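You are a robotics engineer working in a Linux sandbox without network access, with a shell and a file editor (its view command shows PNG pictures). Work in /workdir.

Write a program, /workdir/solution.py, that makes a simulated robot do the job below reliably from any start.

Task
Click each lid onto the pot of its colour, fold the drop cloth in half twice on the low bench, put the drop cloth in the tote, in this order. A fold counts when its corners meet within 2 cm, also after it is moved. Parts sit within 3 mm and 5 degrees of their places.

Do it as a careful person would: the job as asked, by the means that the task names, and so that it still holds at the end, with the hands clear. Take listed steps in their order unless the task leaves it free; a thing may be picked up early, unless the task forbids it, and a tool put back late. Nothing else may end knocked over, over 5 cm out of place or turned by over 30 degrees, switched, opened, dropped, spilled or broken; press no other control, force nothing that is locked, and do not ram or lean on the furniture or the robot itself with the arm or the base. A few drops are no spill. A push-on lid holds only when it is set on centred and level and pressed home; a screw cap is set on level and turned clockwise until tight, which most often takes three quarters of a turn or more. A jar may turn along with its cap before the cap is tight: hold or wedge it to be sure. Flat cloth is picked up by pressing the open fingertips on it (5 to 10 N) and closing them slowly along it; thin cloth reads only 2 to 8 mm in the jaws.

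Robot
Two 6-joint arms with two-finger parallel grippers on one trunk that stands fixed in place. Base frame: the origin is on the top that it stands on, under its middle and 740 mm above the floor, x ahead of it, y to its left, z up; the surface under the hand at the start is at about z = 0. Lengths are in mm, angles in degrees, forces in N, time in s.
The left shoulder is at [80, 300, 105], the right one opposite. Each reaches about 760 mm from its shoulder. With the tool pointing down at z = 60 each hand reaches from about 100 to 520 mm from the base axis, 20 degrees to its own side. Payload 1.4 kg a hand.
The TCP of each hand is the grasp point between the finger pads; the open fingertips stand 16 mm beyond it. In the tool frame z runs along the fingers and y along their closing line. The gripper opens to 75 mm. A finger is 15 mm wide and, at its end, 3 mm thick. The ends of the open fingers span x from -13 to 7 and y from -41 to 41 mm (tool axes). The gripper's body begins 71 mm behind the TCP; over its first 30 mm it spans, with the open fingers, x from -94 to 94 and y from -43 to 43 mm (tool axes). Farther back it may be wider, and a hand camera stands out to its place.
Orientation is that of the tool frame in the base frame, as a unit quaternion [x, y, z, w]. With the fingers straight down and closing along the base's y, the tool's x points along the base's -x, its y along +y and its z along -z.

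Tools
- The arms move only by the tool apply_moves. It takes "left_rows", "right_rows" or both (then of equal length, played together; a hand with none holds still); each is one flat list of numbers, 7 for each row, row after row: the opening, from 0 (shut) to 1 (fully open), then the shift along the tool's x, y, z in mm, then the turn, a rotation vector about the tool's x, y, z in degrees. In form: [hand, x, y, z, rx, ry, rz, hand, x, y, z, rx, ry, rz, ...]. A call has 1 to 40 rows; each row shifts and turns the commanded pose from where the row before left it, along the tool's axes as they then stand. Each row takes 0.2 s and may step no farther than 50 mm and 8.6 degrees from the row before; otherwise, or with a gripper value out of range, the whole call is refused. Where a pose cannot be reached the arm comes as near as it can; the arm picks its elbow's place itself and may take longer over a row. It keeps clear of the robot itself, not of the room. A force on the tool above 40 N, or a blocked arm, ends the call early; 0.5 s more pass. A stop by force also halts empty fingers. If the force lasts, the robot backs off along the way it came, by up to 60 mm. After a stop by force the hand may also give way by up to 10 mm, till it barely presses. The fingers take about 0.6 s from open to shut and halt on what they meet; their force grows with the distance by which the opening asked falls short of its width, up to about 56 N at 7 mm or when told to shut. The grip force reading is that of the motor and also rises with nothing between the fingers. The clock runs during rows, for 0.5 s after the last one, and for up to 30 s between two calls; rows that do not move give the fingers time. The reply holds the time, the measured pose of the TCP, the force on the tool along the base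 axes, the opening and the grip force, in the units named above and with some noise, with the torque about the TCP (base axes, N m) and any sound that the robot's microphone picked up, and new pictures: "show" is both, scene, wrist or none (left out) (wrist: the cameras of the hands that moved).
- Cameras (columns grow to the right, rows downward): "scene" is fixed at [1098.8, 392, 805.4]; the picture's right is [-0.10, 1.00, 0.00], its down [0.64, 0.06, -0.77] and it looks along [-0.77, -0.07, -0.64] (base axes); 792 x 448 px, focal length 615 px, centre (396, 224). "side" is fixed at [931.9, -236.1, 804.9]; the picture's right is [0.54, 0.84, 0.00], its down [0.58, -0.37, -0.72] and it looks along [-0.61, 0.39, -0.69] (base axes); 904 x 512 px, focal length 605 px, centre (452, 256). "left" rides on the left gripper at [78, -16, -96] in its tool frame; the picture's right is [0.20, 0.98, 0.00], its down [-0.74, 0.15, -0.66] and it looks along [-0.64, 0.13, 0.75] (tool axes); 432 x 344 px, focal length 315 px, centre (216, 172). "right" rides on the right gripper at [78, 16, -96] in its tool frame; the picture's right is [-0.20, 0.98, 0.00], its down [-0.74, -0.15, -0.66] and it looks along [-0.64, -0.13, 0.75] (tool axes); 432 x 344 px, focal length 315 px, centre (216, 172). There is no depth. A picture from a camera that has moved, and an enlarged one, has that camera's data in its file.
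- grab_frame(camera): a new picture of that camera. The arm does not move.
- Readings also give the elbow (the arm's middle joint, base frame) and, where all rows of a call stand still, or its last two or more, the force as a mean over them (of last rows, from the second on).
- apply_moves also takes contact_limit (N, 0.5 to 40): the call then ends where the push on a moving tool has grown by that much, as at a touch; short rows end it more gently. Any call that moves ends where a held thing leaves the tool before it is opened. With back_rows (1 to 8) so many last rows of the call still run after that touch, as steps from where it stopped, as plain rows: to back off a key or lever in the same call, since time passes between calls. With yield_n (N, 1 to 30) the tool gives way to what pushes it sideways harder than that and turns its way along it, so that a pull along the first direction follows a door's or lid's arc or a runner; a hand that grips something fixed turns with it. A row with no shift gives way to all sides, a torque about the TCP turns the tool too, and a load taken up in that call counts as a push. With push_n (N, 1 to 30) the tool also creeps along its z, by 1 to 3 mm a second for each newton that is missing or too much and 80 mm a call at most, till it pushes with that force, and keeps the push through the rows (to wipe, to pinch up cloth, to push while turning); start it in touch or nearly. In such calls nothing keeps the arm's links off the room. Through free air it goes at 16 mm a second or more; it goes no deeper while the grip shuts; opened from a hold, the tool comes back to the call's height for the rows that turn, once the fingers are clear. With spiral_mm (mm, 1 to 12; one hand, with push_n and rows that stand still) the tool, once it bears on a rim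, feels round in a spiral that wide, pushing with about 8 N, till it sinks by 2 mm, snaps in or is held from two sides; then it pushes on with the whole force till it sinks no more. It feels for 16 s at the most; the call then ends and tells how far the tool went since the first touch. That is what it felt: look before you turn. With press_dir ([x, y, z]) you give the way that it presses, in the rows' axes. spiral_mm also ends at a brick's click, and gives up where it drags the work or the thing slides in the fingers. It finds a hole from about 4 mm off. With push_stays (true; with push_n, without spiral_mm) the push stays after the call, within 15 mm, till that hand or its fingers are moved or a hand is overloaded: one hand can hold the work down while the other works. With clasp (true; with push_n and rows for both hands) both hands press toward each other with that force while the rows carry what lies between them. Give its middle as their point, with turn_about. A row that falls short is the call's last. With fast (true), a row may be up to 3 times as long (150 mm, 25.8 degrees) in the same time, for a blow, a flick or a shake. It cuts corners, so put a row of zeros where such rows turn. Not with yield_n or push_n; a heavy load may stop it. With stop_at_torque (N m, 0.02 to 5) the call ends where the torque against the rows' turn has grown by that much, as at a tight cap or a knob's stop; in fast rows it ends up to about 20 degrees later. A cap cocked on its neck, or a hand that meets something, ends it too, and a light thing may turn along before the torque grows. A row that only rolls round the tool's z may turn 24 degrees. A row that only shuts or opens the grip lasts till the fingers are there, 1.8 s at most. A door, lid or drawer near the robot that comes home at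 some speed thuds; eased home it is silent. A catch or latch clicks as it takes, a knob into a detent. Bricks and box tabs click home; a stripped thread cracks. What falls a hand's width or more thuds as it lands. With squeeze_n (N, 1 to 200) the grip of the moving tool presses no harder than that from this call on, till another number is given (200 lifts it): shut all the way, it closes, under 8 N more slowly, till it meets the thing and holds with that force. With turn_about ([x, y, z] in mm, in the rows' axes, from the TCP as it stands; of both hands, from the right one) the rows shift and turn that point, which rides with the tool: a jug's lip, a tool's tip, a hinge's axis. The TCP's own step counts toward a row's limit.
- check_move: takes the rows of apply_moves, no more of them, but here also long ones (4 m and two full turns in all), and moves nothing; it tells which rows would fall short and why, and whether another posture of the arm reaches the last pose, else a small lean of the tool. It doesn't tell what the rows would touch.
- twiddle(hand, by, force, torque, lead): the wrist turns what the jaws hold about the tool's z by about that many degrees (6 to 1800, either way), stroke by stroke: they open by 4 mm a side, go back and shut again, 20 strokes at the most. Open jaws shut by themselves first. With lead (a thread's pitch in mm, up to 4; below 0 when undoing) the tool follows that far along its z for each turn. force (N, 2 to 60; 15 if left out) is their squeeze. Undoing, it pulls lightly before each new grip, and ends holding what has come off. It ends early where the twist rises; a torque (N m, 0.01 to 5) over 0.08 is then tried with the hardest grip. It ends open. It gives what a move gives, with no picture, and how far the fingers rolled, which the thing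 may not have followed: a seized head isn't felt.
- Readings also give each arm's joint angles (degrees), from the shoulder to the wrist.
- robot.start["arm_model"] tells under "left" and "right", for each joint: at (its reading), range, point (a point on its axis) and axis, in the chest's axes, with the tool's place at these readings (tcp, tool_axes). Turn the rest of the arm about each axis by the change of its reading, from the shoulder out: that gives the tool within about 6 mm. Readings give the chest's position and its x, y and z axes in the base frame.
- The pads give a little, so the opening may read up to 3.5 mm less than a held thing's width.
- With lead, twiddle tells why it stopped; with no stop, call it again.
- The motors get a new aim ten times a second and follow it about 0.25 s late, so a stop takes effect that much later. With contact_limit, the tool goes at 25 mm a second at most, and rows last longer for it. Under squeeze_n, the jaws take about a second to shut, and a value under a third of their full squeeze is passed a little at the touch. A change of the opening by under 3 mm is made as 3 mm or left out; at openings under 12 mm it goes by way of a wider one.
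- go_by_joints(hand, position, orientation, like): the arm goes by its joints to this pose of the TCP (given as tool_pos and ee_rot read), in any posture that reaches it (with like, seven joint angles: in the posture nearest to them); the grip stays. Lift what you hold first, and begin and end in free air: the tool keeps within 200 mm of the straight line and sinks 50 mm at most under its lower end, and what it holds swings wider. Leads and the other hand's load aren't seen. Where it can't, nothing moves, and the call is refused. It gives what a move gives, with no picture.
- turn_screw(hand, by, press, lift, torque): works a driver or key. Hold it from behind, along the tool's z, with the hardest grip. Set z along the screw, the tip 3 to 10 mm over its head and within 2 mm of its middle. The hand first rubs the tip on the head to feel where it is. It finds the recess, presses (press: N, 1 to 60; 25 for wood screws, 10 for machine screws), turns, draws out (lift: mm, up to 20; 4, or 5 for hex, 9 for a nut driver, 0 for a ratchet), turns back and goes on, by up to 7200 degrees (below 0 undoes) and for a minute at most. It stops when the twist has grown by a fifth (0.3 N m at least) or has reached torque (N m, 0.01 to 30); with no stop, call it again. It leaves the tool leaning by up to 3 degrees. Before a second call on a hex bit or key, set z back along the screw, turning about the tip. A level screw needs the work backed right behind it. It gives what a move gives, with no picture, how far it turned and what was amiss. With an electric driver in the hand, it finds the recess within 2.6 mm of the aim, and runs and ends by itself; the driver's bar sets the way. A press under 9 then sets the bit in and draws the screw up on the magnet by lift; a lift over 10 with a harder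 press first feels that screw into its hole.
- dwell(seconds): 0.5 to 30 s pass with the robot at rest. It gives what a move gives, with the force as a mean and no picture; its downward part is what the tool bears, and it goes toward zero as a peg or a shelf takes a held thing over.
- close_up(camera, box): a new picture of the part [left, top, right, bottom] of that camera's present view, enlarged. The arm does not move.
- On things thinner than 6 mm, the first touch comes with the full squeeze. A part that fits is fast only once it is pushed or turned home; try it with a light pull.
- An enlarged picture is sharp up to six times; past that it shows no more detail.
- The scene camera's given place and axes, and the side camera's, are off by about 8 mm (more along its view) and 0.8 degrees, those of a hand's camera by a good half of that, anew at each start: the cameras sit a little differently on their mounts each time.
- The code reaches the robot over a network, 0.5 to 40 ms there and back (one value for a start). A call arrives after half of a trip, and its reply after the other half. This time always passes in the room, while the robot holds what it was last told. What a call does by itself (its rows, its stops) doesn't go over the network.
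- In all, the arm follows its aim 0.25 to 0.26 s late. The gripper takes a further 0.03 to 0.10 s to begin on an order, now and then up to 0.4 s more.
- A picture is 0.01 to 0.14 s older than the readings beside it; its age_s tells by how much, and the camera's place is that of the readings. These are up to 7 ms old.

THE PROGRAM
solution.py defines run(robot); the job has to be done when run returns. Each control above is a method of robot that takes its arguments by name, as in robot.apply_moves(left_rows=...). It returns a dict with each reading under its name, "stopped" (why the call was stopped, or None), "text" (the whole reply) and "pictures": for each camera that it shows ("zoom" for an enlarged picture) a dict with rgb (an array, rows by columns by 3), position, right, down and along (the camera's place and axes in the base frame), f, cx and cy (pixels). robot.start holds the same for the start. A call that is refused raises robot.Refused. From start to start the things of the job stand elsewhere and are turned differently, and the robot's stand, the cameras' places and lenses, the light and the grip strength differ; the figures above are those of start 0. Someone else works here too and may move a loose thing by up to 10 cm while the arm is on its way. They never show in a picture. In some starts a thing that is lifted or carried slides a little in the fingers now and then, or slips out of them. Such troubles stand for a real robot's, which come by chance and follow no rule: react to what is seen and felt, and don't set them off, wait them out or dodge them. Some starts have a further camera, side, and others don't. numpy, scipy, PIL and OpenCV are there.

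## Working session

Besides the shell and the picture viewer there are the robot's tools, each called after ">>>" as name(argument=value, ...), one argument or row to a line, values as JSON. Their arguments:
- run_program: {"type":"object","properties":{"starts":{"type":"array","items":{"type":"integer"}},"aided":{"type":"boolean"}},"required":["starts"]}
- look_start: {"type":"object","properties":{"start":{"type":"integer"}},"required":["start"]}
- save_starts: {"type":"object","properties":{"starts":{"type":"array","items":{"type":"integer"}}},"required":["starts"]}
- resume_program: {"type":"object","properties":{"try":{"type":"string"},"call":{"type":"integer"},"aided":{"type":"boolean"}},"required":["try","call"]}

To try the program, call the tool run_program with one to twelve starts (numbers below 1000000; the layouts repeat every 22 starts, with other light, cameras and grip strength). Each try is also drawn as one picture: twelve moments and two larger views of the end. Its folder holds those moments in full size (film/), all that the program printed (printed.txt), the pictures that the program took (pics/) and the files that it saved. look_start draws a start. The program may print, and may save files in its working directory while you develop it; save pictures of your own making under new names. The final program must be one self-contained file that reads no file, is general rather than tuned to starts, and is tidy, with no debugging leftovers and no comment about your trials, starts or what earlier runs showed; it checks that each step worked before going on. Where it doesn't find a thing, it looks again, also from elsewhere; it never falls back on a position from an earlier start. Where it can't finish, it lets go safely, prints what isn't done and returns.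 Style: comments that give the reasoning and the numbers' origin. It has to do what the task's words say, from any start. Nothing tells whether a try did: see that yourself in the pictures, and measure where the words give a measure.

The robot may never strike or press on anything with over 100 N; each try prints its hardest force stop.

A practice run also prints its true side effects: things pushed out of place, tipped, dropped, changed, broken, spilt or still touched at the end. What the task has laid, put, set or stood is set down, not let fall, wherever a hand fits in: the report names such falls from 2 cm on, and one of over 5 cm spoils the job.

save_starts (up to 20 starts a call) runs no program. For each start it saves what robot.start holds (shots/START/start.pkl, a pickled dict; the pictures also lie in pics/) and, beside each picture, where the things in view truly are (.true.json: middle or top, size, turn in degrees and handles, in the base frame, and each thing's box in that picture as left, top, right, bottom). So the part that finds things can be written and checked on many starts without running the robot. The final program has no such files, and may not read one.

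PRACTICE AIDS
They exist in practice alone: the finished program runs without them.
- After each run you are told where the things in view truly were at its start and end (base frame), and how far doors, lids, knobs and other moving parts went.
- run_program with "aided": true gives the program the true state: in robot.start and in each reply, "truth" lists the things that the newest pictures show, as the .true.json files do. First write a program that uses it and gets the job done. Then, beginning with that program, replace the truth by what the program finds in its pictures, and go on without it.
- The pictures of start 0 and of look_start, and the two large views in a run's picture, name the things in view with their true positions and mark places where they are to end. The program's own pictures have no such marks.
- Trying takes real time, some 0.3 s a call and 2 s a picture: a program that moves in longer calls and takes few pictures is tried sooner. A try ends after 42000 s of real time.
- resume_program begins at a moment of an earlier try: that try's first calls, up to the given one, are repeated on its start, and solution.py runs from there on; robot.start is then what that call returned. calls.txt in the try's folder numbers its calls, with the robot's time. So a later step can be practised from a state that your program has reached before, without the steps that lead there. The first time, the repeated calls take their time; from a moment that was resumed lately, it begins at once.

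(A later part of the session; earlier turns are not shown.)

```bash
cd /workdir; cat src/i_fold.py
```

```text
# ----------------------------------------------------------------------------
# Folding: the cloth hangs by one edge, its lower half is dragged onto the bench,
# and the hands come back over it to the lower edge.
# ----------------------------------------------------------------------------

HALF_LONG = LENGTH / 2 - 4  # the bend takes up a little
# A hanging edge digs in and rolls under, unless it is dragged for about 100 mm while it barely
# bears on the bench. The hands' way for that: ahead of where the edge comes to lie, and up from
# where it just touches.
DRAG_WAY = ((-85, 8), (115, -52))
# For the second fold the hands lift the far side and so drag the near one toward them, to about
# this far from where the far side lay. There the far hand reaches it.
DRAGGED = 190.0


def fit_edge(charts, frame, width):
    """The frame near this one whose open edge and sides part cloth from wood best, or None."""
    ahead, across, skew = grid(np.arange(-100, 171, 5), np.arange(-70, 71, 5), np.arange(-32, 33, 2) * DEG)
    frames = Frames(frame(ahead, width / 2 + across), frame.yaw + skew, frame.side)
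    frames.origin = frames(0, -width / 2)
    if not charts:
        return None
    # 1 is cloth, -1 wood, 0 unseen.
    evidence = np.clip(sum(2 * chart.cloth - chart.seen for chart in charts), -1, 1)
    pairs = [((7, at), (-7, at)) for at in np.linspace(10, width - 10, 20)]
    pairs += [((at, side + way), (at, side - way)) for at in np.linspace(10, 100, 7)
              for side, way in ((0, 7), (width, -7))]
    fits = sum(np.maximum(np.minimum(charts[0].at(evidence, frames(*inner)),
                                     -charts[0].at(evidence, frames(*outer))), 0) for inner, outer in pairs)
    fits -= np.abs(across) / 60  # with no side in view, the cloth is where it was meant to be
    near = fits > fits.max() - 1
    note('fit', fits.max(), near.sum(), frames.origin[near].mean(0), frames.origin[near].std(0), frames.yaw[near].mean() / DEG)
    if fits.max() < 8:
        return None
    return Frames(frames.origin[near].mean(0), frames.yaw[near].mean(), frame.side)


class Folder(Spreader):
    # A frame's origin is the far hand's corner of an edge; the rest of the cloth lies ahead.

    def inward(self, arm, frame):
        """The bisector of the edge's corner on this arm's side."""
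        return frame.yaw + (1 if arm is self.far else -1) * frame.side * np.pi / 4

    def corner_of(self, arm, frame, width):
        return Corner(frame(0, width * (arm is self.near)), self.inward(arm, frame))

    def frame_of(self, corners):
        """The frame whose edge runs between these two corners, and that edge's length."""
        far, near, side = corners[self.far].place, corners[self.near].place, self.near.side
        return Frames(at_height(far, 0), heading(near - far) - side * np.pi / 2, side), norm(near - far)

    def side_of(self, frame):
        """The frame of the far side of the cloth that is folded once."""
        return Frames(frame(HALF_LONG), frame.yaw + frame.side * np.pi / 2, frame.side)

    def fence(self, arm, frame, span):
        """The way from this hand to the other one on an edge."""
        return frame(0, span if arm is self.far else -span) - frame(0)

    def strain_at_corner(self, arm, frames, width, pinch, **options):
        corner = self.corner_of(arm, frames, width)
        return self.strain_at_bench(arm, pinch.place(corner), corner.inward + pinch.yaw, spread=15,
                                    opening=pinch.opening, alone=True, **options)[0]

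    def strain_at_edge(self, frames):
        return sum(self.strain_at_corner(arm, frames, WIDTH, nip(1, frames.side), both_ways=True,
                                         fence=self.fence(arm, frames, SHORT)) for arm in self.arms)

    def strain_at_end(self, frames):
        """At the end of the second fold the far arm is stretched and its wrist wound up, and the
        near arm is cramped."""
        side = self.side_of(frames)
        far, near = ((side(DRAGGED - 17, across) - arm.base)[..., :2]
                     for arm, across in ((self.far, 17), (self.near, HALF_LONG - 17)))
        roll = np.abs(wrap(heading(far) - frames.yaw + frames.side * np.pi / 4)) / DEG
        return (shortfall(-norm(far), -600, -750) / 8 + shortfall(norm(near), 260, 195) / 8
                + shortfall(-roll, -100, -150) / 4)

    def strain_of_both_folds(self, frames):
        side = self.side_of(frames)
        return self.strain_at_edge(frames) + self.strain_at_end(frames) + sum(
            self.strain_at_corner(arm, side, HALF_LONG, nip(2, -side.side)) for arm in self.arms)

    def plan_fold(self):
        """The frame in which the cloth's lower edge is to lie."""
        def lying(f):
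            # No finger comes to the fold's near end, so that may lie right at the bench's edge.
            rooms = [np.min([self.room(f(ahead, share * WIDTH), 45 * share) for share in np.linspace(0, 1, 4)], 0)
                     for ahead in (DRAG_WAY[0][0], -10, LENGTH / 4, LENGTH / 2)]
            return self.strain_at_end(f) + shortfall(rooms[0], 30, -5) / 5 + sum(
                shortfall(room, 50, 12) / 5 + shortfall(room, 25, 12) for room in rooms[1:])

        def holding(f):
            # If it must be, a hand begins its drag a little late.
            return sum(self.strain_aloft(arm, f(0.54 * LONG, across, 0.45 * LONG))
                       + np.minimum(*(self.strain_aloft(arm, f(DRAG_WAY[0][0] + late, across, LONG - 20)) + late / 2
                                      for late in (0, 30)))
                       for arm, across in ((self.far, 22), (self.near, WIDTH - 22)))

        def folding(f):
            return sum(self.strain_of_both_folds(Frames(f(ahead), f.yaw, f.side))
                       for ahead in (-10, 15)) / 2 - self.strain_at_end(f)

        return cheapest(self.frames(np.arange(-45, 46, 5), 10), lying, holding, folding)

    def carry_edge(self, frame, width, span, stops, sags=(0, 0), **options):
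        """Takes the held edge through these places (ahead, up); each hand lower by its sag."""
        ways = {arm: [frame(ahead, (width + side * span) / 2, up - sag) for ahead, up in stops]
                for arm, side, sag in zip((self.far, self.near), (-1, 1), sags)}
        self.carry(ways, **options)

    def look_back(self, arm, frame, width):
        """The hand turns about its fingertips till its camera sees the lower edge."""
        yaw, lean, swing = grid(np.arange(60, 151, 10), np.arange(-30, 46, 10), np.arange(-45, 46, 10))
        inward = np.sign(self.inward(arm, frame) - frame.yaw)
        tools = tool_axes(frame.yaw + inward * yaw * DEG, lean * DEG, swing * DEG)
        q, mount = arm.for_tip(arm.tip, tools), self.mounts[arm]
        edge = frame(*grid(np.array([-40, 20, 80]), np.linspace(-30, width + 30, 9)))
        seen = (edge - arm.tip) @ tools @ mount.tool.T + mount.tcp + mount.tool @ TIP
        # The shut fingers hide a wedge below their tips.
        across, down = np.moveaxis(mount.pixel(seen) - mount.pixel(mount.tcp + mount.tool @ TIP), -1, 0)
        share = (mount.shows(seen, 8) & (np.abs(across) > 0.6 * down + 15)).mean(1)
        cost = (30 * (1 - share) + yaw / 30 + np.hypot(lean, swing) / 20
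                + shortfall(arm.room_in_joints(q) / DEG, 12, 5)
                + shortfall(self.gap_between(arm, q), 40, 20) / 4)
        best = cost.argmin()
        note('look back', arm.name, cost[best], share[best], yaw[best], lean[best], swing[best])
        if np.isfinite(cost[best]) and share[best] > 0.15:
            _, axes = pose_line(arm.pose, (arm.pose[0], tools[best]))
            path = arm.for_tip(arm.tip, axes)
            self.follow({arm: path if arm.room_in_joints(path).min() > 0 else joint_line(arm.q, q[best])})
            return self.hand_shot(arm)
        return None

    def lay_lower_half(self, frame, width, span, hang, sags, wishes):
        """Gives the frame in which the lower edge has come to lie, if it shows."""
        (back, high), (ahead, low) = DRAG_WAY
        self.carry_edge(frame, width, span, [(back, hang + 30)], sags, wishes=wishes, speed=180,
                        rest=2, ease=GENTLY)
        see(self, 'hang')
        self.carry_edge(frame, width, span, [(back + 3, hang + high), (ahead, hang + low),
                                             (0.55 * hang, 0.5 * hang)], sags, speed=130)
        shots = [self.look_back(arm, frame, width) for arm in (self.far, self.near)]
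        charts = [self.chart(shot, frame(50, width / 2), width / 2 + 130, 2.5) for shot in shots if shot]
        see(self, 'half')
        return fit_edge(charts, frame, width)

    def left_behind(self, arm, corner):
        """Raises a pinch, inward so that it draws at nothing, and looks whether a lower layer
        still lies there."""
        inward = along(corner.inward)
        self.carry({arm: [arm.tip + 30 * UP + 45 * inward]}, speed=80)
        chart = self.chart(self.hand_shot(arm), corner.place, 70, 1.0)
        offsets, eye = chart.places - corner.place, chart.shot.place
        wedge = offsets @ inward > np.abs(offsets @ np.cross(UP, inward)) - 8
        # The held tips stick out of the jaws by up to 25 mm. Lines of sight beyond that are clear.
        passing = chart.places + (eye - chart.places) * arm.tip[2] / eye[2]
        wedge &= (passing - arm.tip) @ inward < -28
        note('behind', chart.cloth[wedge].sum(), 'of', chart.seen[wedge].sum())
        return chart.cloth[wedge].sum() > 100

    def take_stack(self, arm, corner, pinch, layered=False, **options):
        """Pinches all the layers at a corner that lies about there. Gives the corner as seen."""
        for _ in range(5):
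            tool, chart = self.approach(arm, corner, pinch, **options)
            seen = chart.stack(corner, 40)
            if not seen:
                self.set_jaws({arm: JAW})
                shot = self.look_at(arm, corner.place, corner.inward, self.drapes(50))
                corner = shot and self.chart(shot, corner.place, 170).stack(corner, 105) or corner
            elif norm(seen.place - corner.place) > 25:
                corner = seen
            elif self.close_on(arm, seen, pinch, tool):
                if not (layered and self.left_behind(arm, seen)):
                    return seen
                self.set_down_on({arm: seen})
                corner = seen
        raise Trouble("a corner of the cloth is not to be had")

    def find_lower_corners(self, frame, width, span):
        """The hands creep back toward the lower edge till their cameras have its corners."""
        found = {}
        for ahead, up in ((60, 38), (35, 25), (15, 25)):
            self.carry_edge(frame, width, span, [(ahead, up)], speed=80)
            for arm in self.arms:
                expected = self.corner_of(arm, frame, width)
                corner = self.chart(self.hand_shot(arm), expected.place, 90, 0.75).stack(expected, 45)
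                note('lower', arm.name, expected.place, corner)
                if corner and corner.hemmed:
                    found[arm] = corner
            if len(found) == 2:
                break
        return found

    def span_of(self, width):
        """The hands' distance when they hold an edge of this width."""
        return width - sum(arm.hold.inset[0] for arm in self.arms)

    def double_over(self, frame, width, strain, both_ways=False):
        """Brings the held edge over the lower one. Gives that one's corners, if they lie flat
        and where the strain of what follows is low."""
        arms, span, hang = (self.far, self.near), self.span_of(width), LONG - 11
        wishes = {arm: self.plan_touch(arm, frame(25, (width + side * span) / 2),
                                       self.inward(arm, frame) + arm.hold.yaw, alone=True, both_ways=both_ways,
                                       fence=self.fence(arm, frame, span))
                  for arm, side in zip(arms, (-1, 1))}
        aimed, lower, least = frame, {}, strain(frame)[0]
        sags = np.zeros(2)  # how much lower each hand must go
        for attempt in range(7):
            if self.near.tip[2] < 300:
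                self.carry_edge(aimed, width, span - 15, [(60, 120), (130, 0.75 * hang), (20, hang + 30)],
                                wishes=wishes, speed=180)
            laid = self.lay_lower_half(aimed, width, span, hang, sags, wishes)
            if not laid:
                continue
            if max(norm(laid(0, at) - frame(0, at)) for at in (0, width)) < 50 + 10 * attempt:
                # Held cloth hangs straight down, so the hands must stay lower than they are
                # ahead, or the bend rolls too far.
                self.carry_edge(laid, width, span, [(0.5 * hang, 0.43 * hang), (0.3 * hang, 0.22 * hang)],
                                speed=130)
                lower = self.find_lower_corners(laid, width, span)
                if len(lower) == 2:
                    laid = self.frame_of(lower)[0]
                    note('strain', strain(laid)[0], 'planned', least)
                    if strain(laid)[0] < least + 10 * (1 + attempt):
                        return lower
            # A side that hangs short touches late, and so lands too far ahead.
            ahead, across = np.transpose([frame.measure(laid(0, at)) - [0, at] for at in (0, width)])
            note('laid', ahead, across, 'sags', sags)
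            # It lands 2 mm farther back for each mm of sag, and a tilt swings it sideways.
            change = np.clip(sags + 0.45 * ahead, -45, 85) - sags
            sags = sags + change
            aimed = Frames(aimed(0, -across.mean() - 1.5 * (change[0] - change[1])), frame.yaw, frame.side)
        # A hold that is twisted after all folds its side of the cloth over.
        for arm in arms:
            arm.hold.fit &= arm in lower
        return None

    def change_ends(self, lower):
        """The hands put their worn holds down and nip the lower corners. Gives their distance."""
        frame, width = self.frame_of(lower)
        self.carry_edge(frame, width, self.span_of(width), [(130, 80), (145, 30)], speed=130)
        self.let_go(self.arms, 45)
        see(self, 'put')
        self.pat(lower)
        taken = {arm: self.take_stack(arm, lower[arm], nip(1, frame.side), spread=15, both_ways=True,
                                      fence=self.fence(arm, frame, width - 20))
                 for arm in (self.far, self.near)}
        for arm in self.arms:
            arm.hold.neat = arm.hold.fit = True
        see(self, 'nipped')
        return self.frame_of(taken)[1]

    def set_down_on(self, lower):
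        """Lets the held corners go onto these."""
        tips = {arm: c.place + turn(2, c.inward) @ arm.hold.inset + 7 * UP for arm, c in lower.items()}
        self.carry({arm: [tip + 6 * UP, tip + 2 * UP] for arm, tip in tips.items()}, speed=50, rest=1)
        for arm, tip in tips.items():
            self.settle(arm, tip, 2, 3)
            note('placed', arm.name, arm.tip - tip, 'yaw off', wrap(yaw_of(arm.pose[1]) - lower[arm].inward - arm.hold.yaw) / DEG, 'inset', arm.hold.inset, 'lower', lower[arm])
        see(self, 'placed')
        self.let_go(list(lower), 45)

    def pat(self, corners):
        """A pinch leaves its corner curled up. The hands stroke it outward and down."""
        def move(speed, *stops):
            self.carry({arm: [c.place + inset * along(c.inward) + up * UP for inset, up in stops]
                        for arm, c in corners.items()}, speed=speed, rest=1)

        self.set_jaws({arm: 14 for arm in corners}, 2)
        move(90, (46, 40), (44, 19))
        move(40, (20, 10), (14, 3))
        for arm in corners:
            rest = arm.aim
            self.bear(arm, -6 * UP, rest)
            note('pat', arm.name, (arm.tip - corners[arm].place) @ turn(2, corners[arm].inward), self.reply[arm.name + '_force'])
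            self.bear(arm, 0 * UP, rest, 2)
        move(90, (12, 20), (12, 45))
        self.set_jaws({arm: 45 for arm in corners})

    def fold_once(self):
        """Gives the two pairs of open corners."""
        frame = self.plan_fold()
        for _ in range(3):
            self.take_short_edge()
            save(self, 'short')
            lower = self.double_over(frame, WIDTH, self.strain_at_edge, both_ways=True)
            if lower:
                width = self.change_ends(lower)
                save(self, 'nipped', width=width, frame=frame)
                lower = self.double_over(frame, width, self.strain_of_both_folds)
            if lower:
                break
        else:
            raise Trouble("the cloth's lower edge does not lie flat")
        self.set_down_on(lower)
        see(self, 'folded')
        self.pat(lower)
        see(self, 'patted')
        for arm in self.arms:
            keep(self, self.hand_shot(arm), 'patted')
        self.carry({arm: [at_height(arm.tip, 110)] for arm in self.arms})
        save(self, 'once', lower=lower)
        return lower

    # -- the second fold ------------------------------------------------------

    def upright(self, arm, tip, yaw, last, beside=None, fence=None):
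        """The posture for the fingertips at this place and about this yaw that tilts the hand
        least, and keeps off the other arm's posture or behind a fence."""
        off, tilt, way = grid(np.arange(-45, 46, 15), np.arange(0, 61, 6), np.arange(0, 360, 20))
        tools = (from_rotvec(np.cross(along(way * DEG), UP) * tilt[:, None] * DEG)
                 @ tool_axes(yaw + off * DEG))
        # Out of reach, the hand stays short of the place.
        for short in (0, 15, 30, 45, 60):
            q = arm.for_tip(tip - short * unit(at_height(tip - arm.base, 0)), tools)
            cost = (np.abs(off) / 5 + tilt / 8 + shortfall(arm.room_in_joints(q) / DEG, 14, 5) / 2
                    + np.nan_to_num(norm(q - last)) / (30 * DEG))
            if fence is not None:
                cost += shortfall(norm(fence) - self.bulge(arm, tools, fence, 10), 90, 40) / 8
            good = np.isfinite(cost)
            q, cost = q[good], cost[good]
            if good.any():
                cost += shortfall(self.clearance(arm, q, 30, touch=30), 20, 5) / 3
                if beside is not None:
                    cost += shortfall(self.gap_between(arm, q, beside), 35, 5) / 3
            if np.isfinite(cost).any():
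                return q[cost.argmin()]
        raise Trouble(f"the {arm.name} hand finds no room over the cloth")

    def turn_over(self, side, stops, speed=100):
        """Takes the held side through its stops: the far and the near hand's places, and how much
        of the turn is done. A nip stays untwisted if its hand makes a quarter turn on the way."""
        far, near = self.far, self.near
        postures = {arm: [arm.q] for arm in (far, near)}
        for far_tip, near_tip, turned in stops:
            yaws = {arm: self.inward(arm, side) + 2 * turned * (side.yaw - self.inward(arm, side))
                    - side.side * np.pi / 2 for arm in postures}
            postures[far].append(self.upright(far, far_tip, yaws[far], postures[far][-1],
                                              fence=near_tip - far_tip))
            postures[near].append(self.upright(near, near_tip, yaws[near], postures[near][-1],
                                               beside=postures[far][-1]))
        paths = {arm: through(postures[arm], 10) for arm in postures}
        note('turn', stops[-1], 'gap', self.gap_between(far, paths[far], paths[near]).min(), [np.arccos(-a.forward(paths[a][9::10])[1][:, 2, 2]) / DEG for a in paths])
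        if not self.follow(paths, speed, rest=1):
            raise Trouble(f"the cloth was not carried through: {self.stop}")

    def turn_side(self, side, width, stops):
        """The same for stops ahead of the side, up and turned, with a little slack."""
        self.turn_over(side, [(side(ahead, 23, up), side(ahead, width - 23, up), turned)
                              for ahead, up, turned in stops])

    def take_side(self, side):
        """Nips the far side's two corners: the open ones first, since the other pinch draws at
        the cloth and could part them."""
        far, near, pinch = self.far, self.near, nip(2, -side.side)
        self.among(self.drapes(50), lambda: self.park(side(0, HALF_LONG)[None], [far]))
        corners = {arm: self.corner_of(arm, side, HALF_LONG) for arm in self.arms}
        corners[near] = self.take_stack(near, corners[near], pinch, layered=True, spread=15)
        place = pinch.place(corners[far])
        tool = self.plan_touch(far, place, corners[far].inward + pinch.yaw, spread=15,
                               opening=pinch.opening, alone=True)
        aside = self.upright(near, near.tip, yaw_of(near.pose[1]), near.q,
                             beside=far.for_tip(place + 20 * UP, tool))
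        self.follow({near: joint_line(near.q, aside)}, 80)
        corners[far] = self.take_stack(far, corners[far], pinch, spread=15)
        return corners

    def find_stacks(self, side, width):
        """The hands creep on till their cameras have the lower side's corners."""
        edge, found = Frames(side(DRAGGED), side.yaw + np.pi, -side.side), {}
        for back, up, turned in ((100, 62, 0.85), (70, 38, 1), (50, 28, 1)):
            self.turn_side(Frames(edge.origin, side.yaw, side.side), width, [(-back, up, turned)])
            for arm in self.arms:
                expected = self.corner_of(arm, edge, width)
                seen = self.chart(self.hand_shot(arm), expected.place, 110, 1.0).stack(expected, 45)
                if seen:
                    found[arm] = seen
            if found:
                edge.origin = edge.origin + np.mean([
                    corner.place - self.corner_of(arm, edge, width).place for arm, corner in found.items()], 0)
            see(self, 'creep')
        return {arm: found.get(arm) or self.corner_of(arm, edge, width) for arm in self.arms}

    def fold_again(self, lower):
        far, near = self.far, self.near
        frame, length = self.frame_of(lower)
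        corners = self.take_side(self.side_of(frame))
        side, width = self.frame_of(corners)
        see(self, 'side %d' % width)
        self.turn_side(side, width, [(35, 45, 0), (0, 110, 0.1), (-30, length - 160, 0.25)])
        see(self, 'dragged')
        self.turn_side(side, width, [(DRAGGED - 150, 115, 0.55)])
        return self.end_fold(side, width)

    def end_fold(self, side, width):
        far, near = self.far, self.near
        lower = self.find_stacks(side, width)
        tips = {arm: c.place + arm.hold.inset[0] * along(c.inward) + 11 * UP for arm, c in lower.items()}
        # The open corners matter most, so the far hand gives way if the side is too short. It
        # also stays 10 mm back: a top half that overhangs would keep the fingers off the lower.
        apart = tips[far] - 10 * along(side.yaw) - tips[near]
        tips[far] = tips[near] + unit(apart) * min(norm(apart), width - 30)
        self.turn_over(side, [(tips[far] + 3 * UP, tips[near] + 3 * UP, 1)], 50)
        for arm, tip in tips.items():
            self.settle(arm, tip, 2, 3)
            note('placed', arm.name, arm.tip - tip, 'yaw off', wrap(yaw_of(arm.pose[1]) - lower[arm].inward) / DEG, 'level', np.arcsin(arm.pose[1][2, 1]) / DEG)
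        see(self, 'placed')
        self.lift_off(self.arms)
        for arm in self.arms:
            keep(self, self.hand_shot(arm), 'folded')
        see(self, 'folded')
        self.pat({near: lower[near]})
        see(self, 'patted')
        keep(self, self.hand_shot(near), 'patted')
        save(self, 'twice', lower=lower)
        return lower

    def lift_off(self, arms):
        """Opens the jaws just enough for the cloth to drop out, and draws the hands straight up."""
        self.set_jaws({arm: 20 for arm in arms}, 2)
        for arm in arms:
            arm.hold = None
            arm.wish = arm.pose[1]
        self.carry({arm: [arm.tip + 45 * UP] for arm in arms}, speed=80)
        self.set_jaws({arm: 45 for arm in arms})
```

```bash
cd /workdir; cat src/j_stow.py src/z_run.py; cat exp/util.py; cat cl.sh mk.sh full.sh build.py
```

```text
# ----------------------------------------------------------------------------
# Stowing: only one arm reaches into the tote. Hung from one hand the layers would fan out,
# so the hand drags the cloth over the rim, where friction keeps them together.
# ----------------------------------------------------------------------------

# The fingertips' ways in the tote's axes: along its length, toward its far wall, and up. They are
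# low, or the side corners would hang and tuck under. The last legs swing the cloth round, till its
# long side lies along the tote's. Led by the fold's end, the open corners run 150 mm to the side
# and must still cross the near wall; led by the centre, they trail and need a wider swing.
WAY_BY_FOLD_END = ((-5, -150, 80), (3, -80, 72), (18, 0, 55), (55, 62, 35), (118, 78, 25))
WAY_BY_CENTRE = ((-45, -145, 82), (-45, -60, 74), (-25, 66, 52), (45, 80, 36), (118, 80, 26))
HITCH = 180.0  # dragged by a corner, the cloth turns like a trailer of this length


class Stower(Folder):
    def plan_drag(self, arm, stops, trail):
        """Postures for these stops. The hand turns along with the cloth, which at first trails
        at this heading."""
        tail, tip, postures = arm.tip + HITCH * along(trail), arm.tip, [arm.q]
        for stop in stops:
            for tip in np.linspace(tip, stop, 10):
                tail = tip + HITCH * unit(at_height(tail - tip, 0))
            postures.append(self.upright(arm, stop, heading(tail - tip) + arm.hold.yaw, postures[-1]))
        return postures

    def cloth_on_rim(self):
        """How long a part of the tote's rim shows its colour to no fixed camera."""
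        tote, middle = self.tote, Tote.HALF - Tote.WALL / 2
        turning = np.array([(1, 1), (-1, 1), (-1, -1), (1, -1), (1, 1)]) * middle
        rim = tote.place + np.c_[through(turning, 25), np.full(100, Tote.HEIGHT)] @ tote.axes.T
        seen, blue = np.zeros((2, 100), bool)
        for shot in self.fixed_shots(box_corners(tote.place + 30 * UP, [220, 200, 30])):
            keep(self, shot, 'rim')
            near = rim[:, None] + np.vstack([4 * RING[::12], 9 * RING[::12], -8 * UP])
            seen |= shot.sees(rim)
            blue |= shot.sees(rim) & (shot.sample(shot.scores["blue"], near).max(1) > 0.4)
        note('rim', seen.sum(), np.flatnonzero(seen & ~blue))
        return (seen & ~blue).mean() * 4 * middle.sum()

    def strain_of_stow(self, arm, lower):
        """The leading corner may lie 20 mm farther out, or 10 mm nearer the tote, than it seems."""
        corner, pinch, _ = self.plan_stow(lower)
        return self.strain_at_bench(arm, pinch.place(corner) + 20 * unit(corner.place - arm.base),
                                    corner.inward + np.pi, 20, opening=pinch.opening, alone=True
                                    )[0][0] + shortfall(self.room(corner.place), 45, 20) / 3

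    def draw_in(self, lower, taker):
        """The near hand presses on the cloth and slides it to where the taker reaches it."""
        def shifted(shift):
            return {arm: Corner(corner.place + shift, corner.inward) for arm, corner in lower.items()}

        arm, (frame, width) = self.near, self.frame_of(lower)
        outline = frame(*grid(np.array([0, -WIDTH / 2]), np.array([0, width])))
        shift = min((length * way for length in (50, 85, 120) for way in RING[::3]), key=lambda shift: (
            self.strain_of_stow(taker, shifted(shift)) + norm(shift) / 25
            + shortfall(self.room(outline + shift), 30, -np.inf).sum() / 3))
        place = outline.mean(0) + 55 * unit(shift)  # ahead of the middle, so that it does not turn
        tool = self.plan_touch(arm, place, heading(place - arm.base), opening=40)
        self.set_jaws({arm: 40})
        self.among(self.drapes(35), lambda: self.travel(arm, arm.for_tip(place + 42 * UP, tool)))
        # The arm gives 3 mm to the newton, so this presses with about 6 N and lags by 25 mm.
        for stop in (-12 * UP, shift + 25 * unit(shift) - 12 * UP, shift + 60 * UP):
            self.straight(arm, place + stop - tool @ TIP, tool, speed=60, rest=1)
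            note('slide', shift, arm.tip, self.reply[arm.name + '_force'])
        self.among(self.drapes(50), lambda: self.park(outline + shift, [arm]))
        return shifted(shift)

    def plan_stow(self, lower):
        """Of the two closed corners, the one that points at the tote leads: a pinch there need
        not get every layer, since the folds join them. Gives it, its pinch and the hand's stops."""
        tote, (frame, width) = self.tote, self.frame_of(lower)
        if along(frame.yaw) @ (tote.place - frame(0)) > 0:
            corner, pinch, way = lower[self.far], scoop(26, np.pi), WAY_BY_FOLD_END
        else:
            corner = Corner(frame(-WIDTH / 2), self.inward(self.far, frame))
            pinch, way = scoop(20, np.pi), WAY_BY_CENTRE
        signs = np.sign([tote.axes[:, 0] @ (frame(0) - frame(0, width)),
                         tote.axes[:, 1] @ (tote.place - corner.place), 1])
        stops = at_height(tote.place, 0) + way * signs @ tote.axes.T
        # The first pull keeps within 60 degrees of the corner's own way, or it would fold it over.
        off = np.clip(wrap(heading(stops[0] - corner.place) - corner.inward - np.pi), -60 * DEG, 60 * DEG)
        first = pinch.place(corner) - 50 * along(corner.inward + off)
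        first[2] = np.clip(120 - self.room(first), 25, 85)
        return corner, pinch, [first, *stops]

    def stow(self, lower):
        """Whether the cloth has come to lie within the tote's walls."""
        self.look_for_tote()
        tote = self.tote
        arm = min(self.arms, key=lambda arm: norm(arm.base - tote.place))
        if self.strain_of_stow(arm, lower) > 22:
            lower = self.draw_in(lower, arm)
        corner, pinch, stops = self.plan_stow(lower)
        corner = self.take_stack(arm, corner, pinch, layered=True, spread=20)
        see(self, 'scooped')
        postures = self.plan_drag(arm, stops, corner.inward)
        for k in range(1, len(postures)):
            path = through(postures[k - 1:k + 1], 12)
            note('clear', self.clearance(arm, path, touch=30).min())
            if not self.follow({arm: path}, 90, rest=1):
                raise Trouble(f"the cloth was not carried through: {self.stop}")
            see(self, 'stow %d' % k)
        # Raising the hand draws the cloth's tail in.
        for up in (100, 130):
            if self.cloth_on_rim() > 25:
                high = self.upright(arm, at_height(arm.tip, up), yaw_of(arm.pose[1]), arm.q)
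                self.follow({arm: through([arm.q, high, arm.q], 12)}, 90, rest=1)
                see(self, 'drawn')
        self.lift_off([arm])
        self.carry({arm: [at_height(arm.tip - 30 * unit(at_height(arm.tip - arm.base, 0)), 130)]})
        self.among(self.drapes(70), lambda: self.park(square_round(tote.place, 150, 100, 30), [arm]))
        see(self, 'stowed')
        return self.cloth_on_rim() <= 25


# ----------------------------------------------------------------------------
# The job
# ----------------------------------------------------------------------------

PATIENCE = 1700.0  # s on the robot's clock, after which the cloth gets no new attempt


def put_cloth_away(worker):
    """Gives what could not be done. After a setback the cloth is taken up as it lies."""
    for attempt in itertools.count(1):
        try:
            if not any(arm.hold for arm in worker.arms):
                worker.look_for_tote()
            inside = worker.stow(worker.fold_again(worker.fold_once()))
            return [] if inside else ["the cloth hangs over the tote's rim"]
        except SETBACKS as trouble:
            note('TROUBLE', trouble, '' if isinstance(trouble, Trouble) else traceback.format_exc())
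            see(worker, 'trouble')
            last = worker.reply["clock"] > PATIENCE or attempt > 40
            with suppress(*SETBACKS):
                worker.regroup(last)
            if last:
                return [f"the cloth is not folded and stowed: {trouble}"]


def run(robot):
    worker = Stower(robot)
    worker.survey()
    undone = worker.fit_lids()
    save(worker, 'lids')
    undone += put_cloth_away(worker)
    print("Not done: " + "; ".join(undone) if undone else "Done.")
def V(*a): return np.array(a,float)
def truth_corners(m): return np.array([t for t in m.robot.truth if t['name']=='drop cloth'][0]['own_corners'])
def see(m,text):
    if not m.robot.truth: return note('##',text,'t=%.0f'%m.reply['clock'])
    t=[]
    for s in m.fixed_shots():
        keep(m,s,text);t=[t for t in m.robot.truth if t['name']=='drop cloth'] or t
    if not t: note('##',text,'not in view');return
    c=np.array(t[0]['own_corners'])
    note('##',text,'t=%.0f'%m.reply['clock'],c.astype(int).tolist(),'sides',norm(c-np.roll(c,-1,0)).astype(int),[(a.name[0],int(norm(c-a.tip).argmin()),int(norm(c-a.tip).min()),a.opening,'F' if a.hold.fit else 'N' if a.hold.neat else 'r') for a in m.arms if a.hold])
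cd /workdir; (sed -n '1,/^def run/p' src/z_run.py | sed '$d' | sed "s/^PATIENCE = [0-9.]*/PATIENCE = ${1:-800}/"; cat <<'E'
def main(robot):
    m = Stower(robot)
    m.survey()
    save(m, 'lids')
    print(put_cloth_away(m))
E
) | sh mk.sh
cd /workdir; cat exp/util.py - > exp/_x.py; python3 build.py exp/_x.py
cd /workdir; sed 's/^def run(robot)/def main(robot)/' src/z_run.py | sh mk.sh
import sys,glob,re
src=''.join(open(f).read() for f in sorted(glob.glob('/workdir/src/[a-y]_*.py')))
open('/workdir/dev/lib.py','w').write(src+'\ndef note(*a): print(*a)\ndef keep(*a): pass\ndef see(*a): pass\ndef save(*a,**k): pass\n')
if len(sys.argv)>1:
    open('/workdir/solution.py','w').write(src+'\n\n'+open('/workdir/dev/devtools.py').read()+'\n\n'+open(sys.argv[1]).read())
else:
    src+=open(glob.glob('/workdir/src/z_*.py')[0]).read()
    open('/workdir/solution.py','w').write(re.sub(r'(?m)^ *(note|keep|see|save)\(.*\n','',src))
```

```bash
cd /workdir; cat dev/devtools.py; cat exp/lab_cross.py; echo ------; cat exp/lab_twist.py; echo -----; cat exp/lab_turn.py; ls exp dev; grep -n "def dip" -A22 src/e_lids.py
```

```text
import pickle, time, traceback, sys, os
np.set_printoptions(precision=1, suppress=True, linewidth=170)
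_take = Mover.take
def take(self, reply):
    _take(self, reply)
    extra = [l for l in reply['text'].split('\n') if not any(l.startswith(a) for a in ('clock', 'stops so far', 'left_', 'right_', 'chest', 'left joints', 'right joints', 'pics/', 'picture', 'Picture'))]
    if (extra or reply['stopped']) and not os.environ.get('QUIET'): note('   !', reply['clock'], reply['stopped'], [e[:150] for e in extra])
Mover.take = take
def slim(r):
    return dict(r, pictures={c: dict(p, rgb=int(p['rgb'].sum(dtype=np.int64))) for c, p in r.get('pictures', {}).items()})
class Recorder:
    def __init__(s, robot):
        s._r = robot; s.start = robot.start; s.Refused = robot.Refused; s.n = 0
        s._f = open('replies.pkl', 'wb'); pickle.dump(('start', {}, slim(robot.start)), s._f); s.truth = robot.start.get('truth')
    def __getattr__(s, name):
        def call(**k):
            r = getattr(s._r, name)(**k); s.n += 1; CALLS[0] = s.n
            pickle.dump((name, k, slim(r)), s._f); s._f.flush()
            if r.get('truth'): s.truth = r['truth']
            return r
        return call
def run(robot):
    main(robot if type(robot).__name__ == 'Replay' else Recorder(robot))
LOG = []
def note(*a):
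    line = ' '.join('%.2f' % x if isinstance(x, float) else str(x) for x in a)
    if os.environ.get('QUIET'): return
    if os.path.basename(os.getcwd()) == 'dev': print(line)
    else: open('notes.txt', 'a').write('%d: %s\n' % (CALLS[0], line))
CALLS = [0]
class _P(pickle.Pickler):
    def persistent_id(s, o):
        if isinstance(o, type) and globals().get(o.__name__) is o and o.__module__ == _P.__module__: return o.__name__
        if isinstance(o, Recorder): return 'robot'
def save(m, name='state', **more):
    m.__dict__.update(more)
    for s in [*m.wide.values(), *m.mounts.values()]: s.__dict__.pop('scores', None); s.__dict__.pop('tints', None)
    _P(open(name + '.pkl', 'wb')).dump(dict(m.__dict__, sightings=[])); print('saved', name, 'after own call', CALLS[0])
def load(robot, run, kind, name='state'):
    import glob
    class U(pickle.Unpickler):
        def persistent_load(s, n): return robot if n == 'robot' else globals()[n]
    d = U(open(glob.glob('/workdir/runs/%s*/%s.pkl' % (run, name))[0], 'rb')).load()
    m = kind.__new__(kind); m.__dict__.update(d)
    for u in m.cameras.values(): u.expected = u.value.copy(); u.give = u.give * 0.05
    return m
def cloth(m, text=''):
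    t = [t for t in m.robot.truth if t['name'] == 'drop cloth']
    if not t: print(text, 'cloth not in view'); return None
    c = np.array(t[0]['own_corners']); print(text, 't=%.0f' % m.reply['clock'], c.astype(int).tolist(), 'sides', norm(c - np.roll(c, -1, 0)), 'open', t[0]['lies_open'], 'top', t[0]['top_z']); return c
def peek(m, text='', box=None):
    n = 'side' if 'side' in m.wide else 'scene'
    m.robot.grab_frame(camera=n); return cloth(m, text)
def keep(m, shot, tag=''):
    if os.path.basename(os.getcwd()) == 'dev' or not m.robot.truth: return
    t = [t for t in m.robot.truth if t['name'] == 'drop cloth']
    d = dict(rgb=shot.rgb, place=shot.place, axes=shot.axes, f=shot.f, centre=shot.centre, hidden=np.packbits(shot.hidden > 0), hand=isinstance(shot, HandShot), tag=tag, call=CALLS[0],
             corners=np.array(t[0]['own_corners']) if t else None, middle=t[0]['centre'] if t else None)
    pickle.dump(d, open('kept.pkl', 'ab'))
def cross(m,arm,corner,inner,outer,tilt,follow,force):
    w=along(corner.inward);opening=inner+outer;place=corner.place+(inner-outer)/2*w
    opts=[]
    for s in (-1,1):
        c,t=m.strain_at_bench(arm,place,corner.inward+s*np.pi/2,spread=0,opening=opening);opts.append((c[0],s,t[0]))
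    c,s,tool=min(opts,key=lambda o:o[0])
    tool=from_rotvec(np.cross(w,UP)*tilt*DEG)@tool
    m.set_jaws({arm:opening},2)
    m.among(m.drapes(25),lambda:m.travel(arm,arm.for_tip(place+42*UP,tool)))
    m.straight(arm,place+8*UP-tool@TIP,tool,speed=50,rest=1);m.settle(arm,place+7*UP,2,3)
    m.dip(arm,arm.tip[2]-place[2]);rest=arm.aim;m.bear(arm,-force*UP,rest)
    note('pressed',arm.tip-place,m.reply[arm.name+'_force'],'level',np.arcsin(arm.pose[1][2,1])/DEG,'s',s);keep(m,m.hand_shot(arm),'pressed')
    J=arm.jacobian(arm.q,arm.tip);step=np.r_[np.linalg.solve(J[:,:3],follow*w),0,0,0]
    t=np.clip(np.arange(1,9)/5,0,1)[:,None];stir=np.outer(np.arange(8)%2,np.eye(6)[5])*0.3*DEG
    m.send({arm:arm.aim+stir+t*step},{arm:np.zeros(8)},squeeze_n=50)
    m.bear(arm,0*UP,rest+step,2);arm.wish=tool
    note('shut',(arm.tip-place)@turn(2,corner.inward),arm.opening,arm.squeeze)
def main(robot):
    m=load(robot,'049_start4',Folder,'once');m.take(robot.start)
    lower=m.lower;far,near=m.far,m.near;arm=near
    m.among(m.drapes(50),lambda:m.park(lower[far].place[None],[far]))
    for ks,c0,*p in [((0,3),lower[near],32,8,4,0,8),((1,2),lower[far],45,8,4,0,8),((0,3),lower[near],32,8,8,14,8),((0,3),lower[near],45,8,4,20,10),((1,2),lower[far],32,8,8,14,8)]:
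        try:
            keep(m,m.hand_shot(arm),'x') if 0 else None
            see(m,'next');t=truth_corners(m)[list(ks)];c=Corner(t[0],c0.inward);R=turn(2,c.inward);out=[(t-c.place)@R]
            def rec(tag):
                keep(m,m.hand_shot(arm),'%s %s'%(p,tag));out.append((truth_corners(m)[list(ks)]-arm.tip)@R)
            cross(m,arm,c,*p);rec('shut');o=arm.opening;start=arm.tip
            if o>0.4:
                m.carry({arm:[start+15*along(c.inward)+50*UP]});rec('up')
                m.carry({arm:[at_height(start,20),at_height(start,7)]},speed=60,rest=1)
            m.let_go([arm],60);keep(m,m.hand_shot(arm),'rel');out.append((truth_corners(m)[list(ks)]-c.place)@R)
            note('LAB',ks,p,'o',o,*[str(x.round().astype(int).tolist()) for x in out])
        except Trouble as t: note('TROUBLE',t)
------
def spread(m):
    c=truth_corners(m);d=c[:,None]-c;return 'MAX %.0f xy %.0f'%(norm(d).max(),norm(d[...,:2]).max())
def drag(m,arm,stops,yaws=None,speed=90):
    tail,tip=arm.tip+170*along(yaw_of(arm.pose[1])-arm.hold.yaw),arm.tip
    for k,stop in enumerate(stops):
        for tip in np.linspace(tip,stop,10): tail=tip+170*unit(at_height(tail-tip,0))
        yaw=heading(tail-tip)+arm.hold.yaw if yaws is None else yaws[k]*DEG
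        q=m.upright(arm,tip,yaw,arm.q);path=through([arm.q,q],12)
        m.follow({arm:path},speed,rest=1);see(m,'s%d'%k);note(spread(m),'tip',tip,'yaw %.0f want %.0f'%(yaw_of(arm.pose[1])/DEG,wrap(yaw)/DEG),'clear %.0f'%m.clearance(arm,path,touch=30).min())
def finish(m,arm):
    m.lift_off([arm]);m.follow({arm:joint_line(arm.q,m.upright(arm,at_height(arm.tip,130),yaw_of(arm.pose[1]),arm.q))})
    m.among(m.drapes(50),lambda:m.park(m.tote.place[None],[arm]));see(m,'end');note(spread(m))
def setup(robot,run='062_start4'):
    m=load(robot,run,Stower,'twice');m.take(robot.start)
    frame,width=m.frame_of(m.lower);note(frame.origin,frame.yaw/DEG,width,frame.side)
    u=m.tote.axes[:,0]*np.sign(m.tote.axes[0,0]);v=np.cross(UP,u)
    m.among(m.drapes(50),lambda:m.park(frame(0)[None],[m.right]))
    return m,frame,width,lambda p,q,z:at_height(m.tote.place,z)+p*u+q*v
def wide(m,a,c,inset,opening,yaw=0,force=8,tilt=0):
    p=Pinch(inset,opening,inset,yaw*DEG,tilt*DEG);tool,chart=m.approach(a,c,p,spread=10,both_ways=True)
    tool=from_rotvec(np.cross(along(c.inward),UP)*p.tilt)@tool
    m.squeeze_on(a,p.place(c)+3*UP,tool,force);a.hold=Hold(a,c,p);keep(m,m.hand_shot(a),'shut');see(m,'shut');note(spread(m),'o',a.opening)
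def iron(m,a,shift,opening=70,force=5):
    m.dip(a,a.tip[2]-6);rest=a.aim;m.bear(a,-force*UP,rest)
    step=np.r_[np.linalg.solve(a.jacobian(a.q,a.tip)[:,:3],shift),0,0,0];t=np.linspace(0,1,9)[1:]
    m.send({a:a.aim+t[:,None]*step},{a:t*opening/JAW});m.bear(a,0*UP,rest+step,2);a.hold=None
    keep(m,m.hand_shot(a),'ironed');note(spread(m))
    m.follow({a:a.inverse(*pose_line(a.pose,(a.pose[0]+80*UP,a.pose[1]),12))},80)
    m.among(m.drapes(50),lambda:m.park(m.tote.place[None],[a]));see(m,'end');note(spread(m))

def twist(m,a,start,goal,angle,deep=-6):
    yaws=heading(start-a.base)-angle/2+np.linspace(0,1,25)*angle
    tools=tool_axes(yaws);tips=np.linspace(start,goal,25)+deep*UP
    m.set_jaws({a:JAW})
    m.among(m.drapes(35),lambda:m.travel(a,a.for_tip(start+42*UP,tools[0])))
    m.straight(a,tips[0]-tools[0]@TIP,tools[0],speed=60,rest=1);note('press',a.tip,m.reply[a.name+'_force'])
    path=a.for_tip(tips,tools)
    for part in (path[:13],path[12:]):
        m.follow({a:np.vstack([a.q,part[1:]])},100,rest=1);note('press',a.tip,m.reply[a.name+'_force']);see(m,'tw');note(spread(m))
    m.straight(a,a.pose[0]+50*UP,speed=80)
def cstow(m,c,way,T):
    a=m.left
    c=m.take_stack(a,c,scoop(20,np.pi),layered=True,spread=20);see(m,'scooped');note(spread(m))
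    postures=m.plan_drag(a,[T(*w) for w in way],c.inward)
    for k in range(1,len(postures)):
        m.follow({a:through(postures[k-1:k+1],12)},90,rest=1);see(m,'stow %d'%k);note(spread(m))
    finish(m,a)
-----
def trial(m,arm,ks,corner,inner,outer,tilt,force=7,high=11,sweep=0):
    w=along(corner.inward);R=turn(2,corner.inward);opening=inner-outer
    opts=[]
    for s in (-1,1):
        c,t=m.strain_at_bench(arm,corner.place+70*w,corner.inward+s*np.pi/2,spread=0,opening=opening);opts.append((c[0],s,t[0]))
    c,s,tool=min(opts,key=lambda o:o[0])
    tool=from_rotvec(np.cross(w,UP)*tilt*DEG)@tool
    m.set_jaws({arm:41},2)
    m.among(m.drapes(25),lambda:m.travel(arm,arm.for_tip(corner.place+15*w+42*UP,tool)))
    seen=m.chart(m.hand_shot(arm),corner.place,80,.75).stack(corner,40) or corner
    w=along(seen.inward);place=seen.place+(inner+outer)/2*w+2*UP*(outer>0)
    m.set_jaws({arm:opening},2);out=[(truth_corners(m)[list(ks)]-seen.place)@R]
    def rec(tag,ref=None,s=1):
        keep(m,m.hand_shot(arm),'%d/%d %s'%(inner,outer,tag));out.append((truth_corners(m)[list(ks)]-(arm.tip if ref is None else ref))@R*[s,1,1])
    m.squeeze_on(arm,place,tool,force);o=arm.opening;rec('shut');start=at_height(arm.tip,0)
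    m.carry({arm:[start+25*w+45*UP,start+70*w+60*UP]},speed=80);rec('up')
    end=start+150*w+high*UP
    m.carry({arm:[start+125*w+30*UP,end+2*UP]},speed=60,rest=1);m.settle(arm,end,2,3);rec('placed');tip=at_height(arm.tip,0)
    m.set_jaws({arm:24},2)
    if sweep: m.carry({arm:[arm.tip+sweep*w]},speed=40)
    m.carry({arm:[arm.tip+45*UP]},speed=80);m.set_jaws({arm:45});rec('rel',tip)
    m.carry({arm:[at_height(arm.tip,110)]})
    note('LAB',ks,(inner,outer,tilt,force,high,sweep),'o',o,*[str(x.round().astype(int).tolist()).replace(',','') for x in out])
def lab(robot,*ps):
    m=load(robot,'061_start4',Stower,'once');m.take(robot.start)
    m.among(m.drapes(50),lambda:m.park(m.lower[m.far].place[None],[m.far]))
    for ks,arm,p in zip(((1,2),(0,3)),(m.far,m.near),ps): trial(m,m.near,ks,m.lower[arm],*p)
dev:
__pycache__
an1.py
an10.py
an11.py
an2.py
an3.py
an4.py
an5.py
an6.py
an7.py
an8.py
an9.py
at.py
bl.py
cam.py
cd.py
ch.py
cm.py
cn.py
crop.py
cs.pkl
cs.py
cv.py
d1.py
d2.py
d3.py
d4.py
d5.py
dbg.py
devtools.py
eb.py
folds.pkl
gaps.py
gr.py
hc.py
kept.py
kin.py
ks.py
land.py
lay.py
layouts.pkl
lc.py
lib.py
lw.py
ly.py
mock.py
mv.py
nt.sh
ov.sh
pics.py
pinches.py
pk.py
pl.py
pl10.py
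pl11.py
pl12.py
pl2.py
pl3.py
pl4.py
pl5.py
pl6.py
pl7.py
pl8.py
pl9.py
pnp.pkl
pots0.py
pt.py
replay.py
rob.py
rp.py
sh1.py
st.py
t1.py
t2.py
tc.py
tm.py
tr.py
two.py
v1.py
v2.py
v3.py
v4.py
v5.py
v6.py
zc.py
zf.py
zh.py
zl.py

exp:
_x.py
c0.py
c1.py
cross.py
e1.py
e2.py
e3.py
e4.py
f1.py
f2.py
f3.py
lab_crease.py
lab_cross.py
lab_drag.py
lab_flip.py
lab_pinch.py
lab_stow.py
lab_sweep.py
lab_turn.py
lab_twist.py
lab_way.py
sol020.py
util.py
127:    def dip(self, arm, depth):
128-        """Lowers the hand by the shoulder alone. That arc is nearly upright, and no other
129-        joint stirs in its friction."""
130-        step = depth / -arm.jacobian(arm.q, arm.tip)[2, 1]
131-        lead = np.sign(depth) * arm.friction(arm.q)[1]
132-        aim = arm.aim + np.eye(6)[1] * (step + lead - arm.lead[1])
133-        arm.lead[1] = lead
134-        self.send({arm: np.linspace(arm.aim, aim, 6)[1:]})
135-
136-    def set_lid_on(self, arm, held, pot, yaw):
137-        """Centres the lid just above the rim and lets it down, till it drops over the rim."""
138-        for _ in range(5):
139-            for _ in range(6):
140-                shift = self.off_pot(arm, held, pot) + 3.5 * UP
141-                tilt = norm(held.axes[:2, 2])
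142-                if tilt > 3.2 * DEG or norm(shift) > 7:
143-                    self.straight(arm, *held.level_at(held.place + shift + UP, yaw), speed=30)
144-                elif norm(shift[:2]) > 0.9 or abs(shift[2]) > 2.5:
145-                    self.settle(arm, arm.tip + shift * [1, 1, abs(shift[2]) > 1.5], 0.6)
146-                else:
147-                    break
148-            self.dip(arm, 3.5 - shift[2] + SINK + 6)
149-            if self.off_pot(arm, held, pot)[2] > SINK / 2:
```

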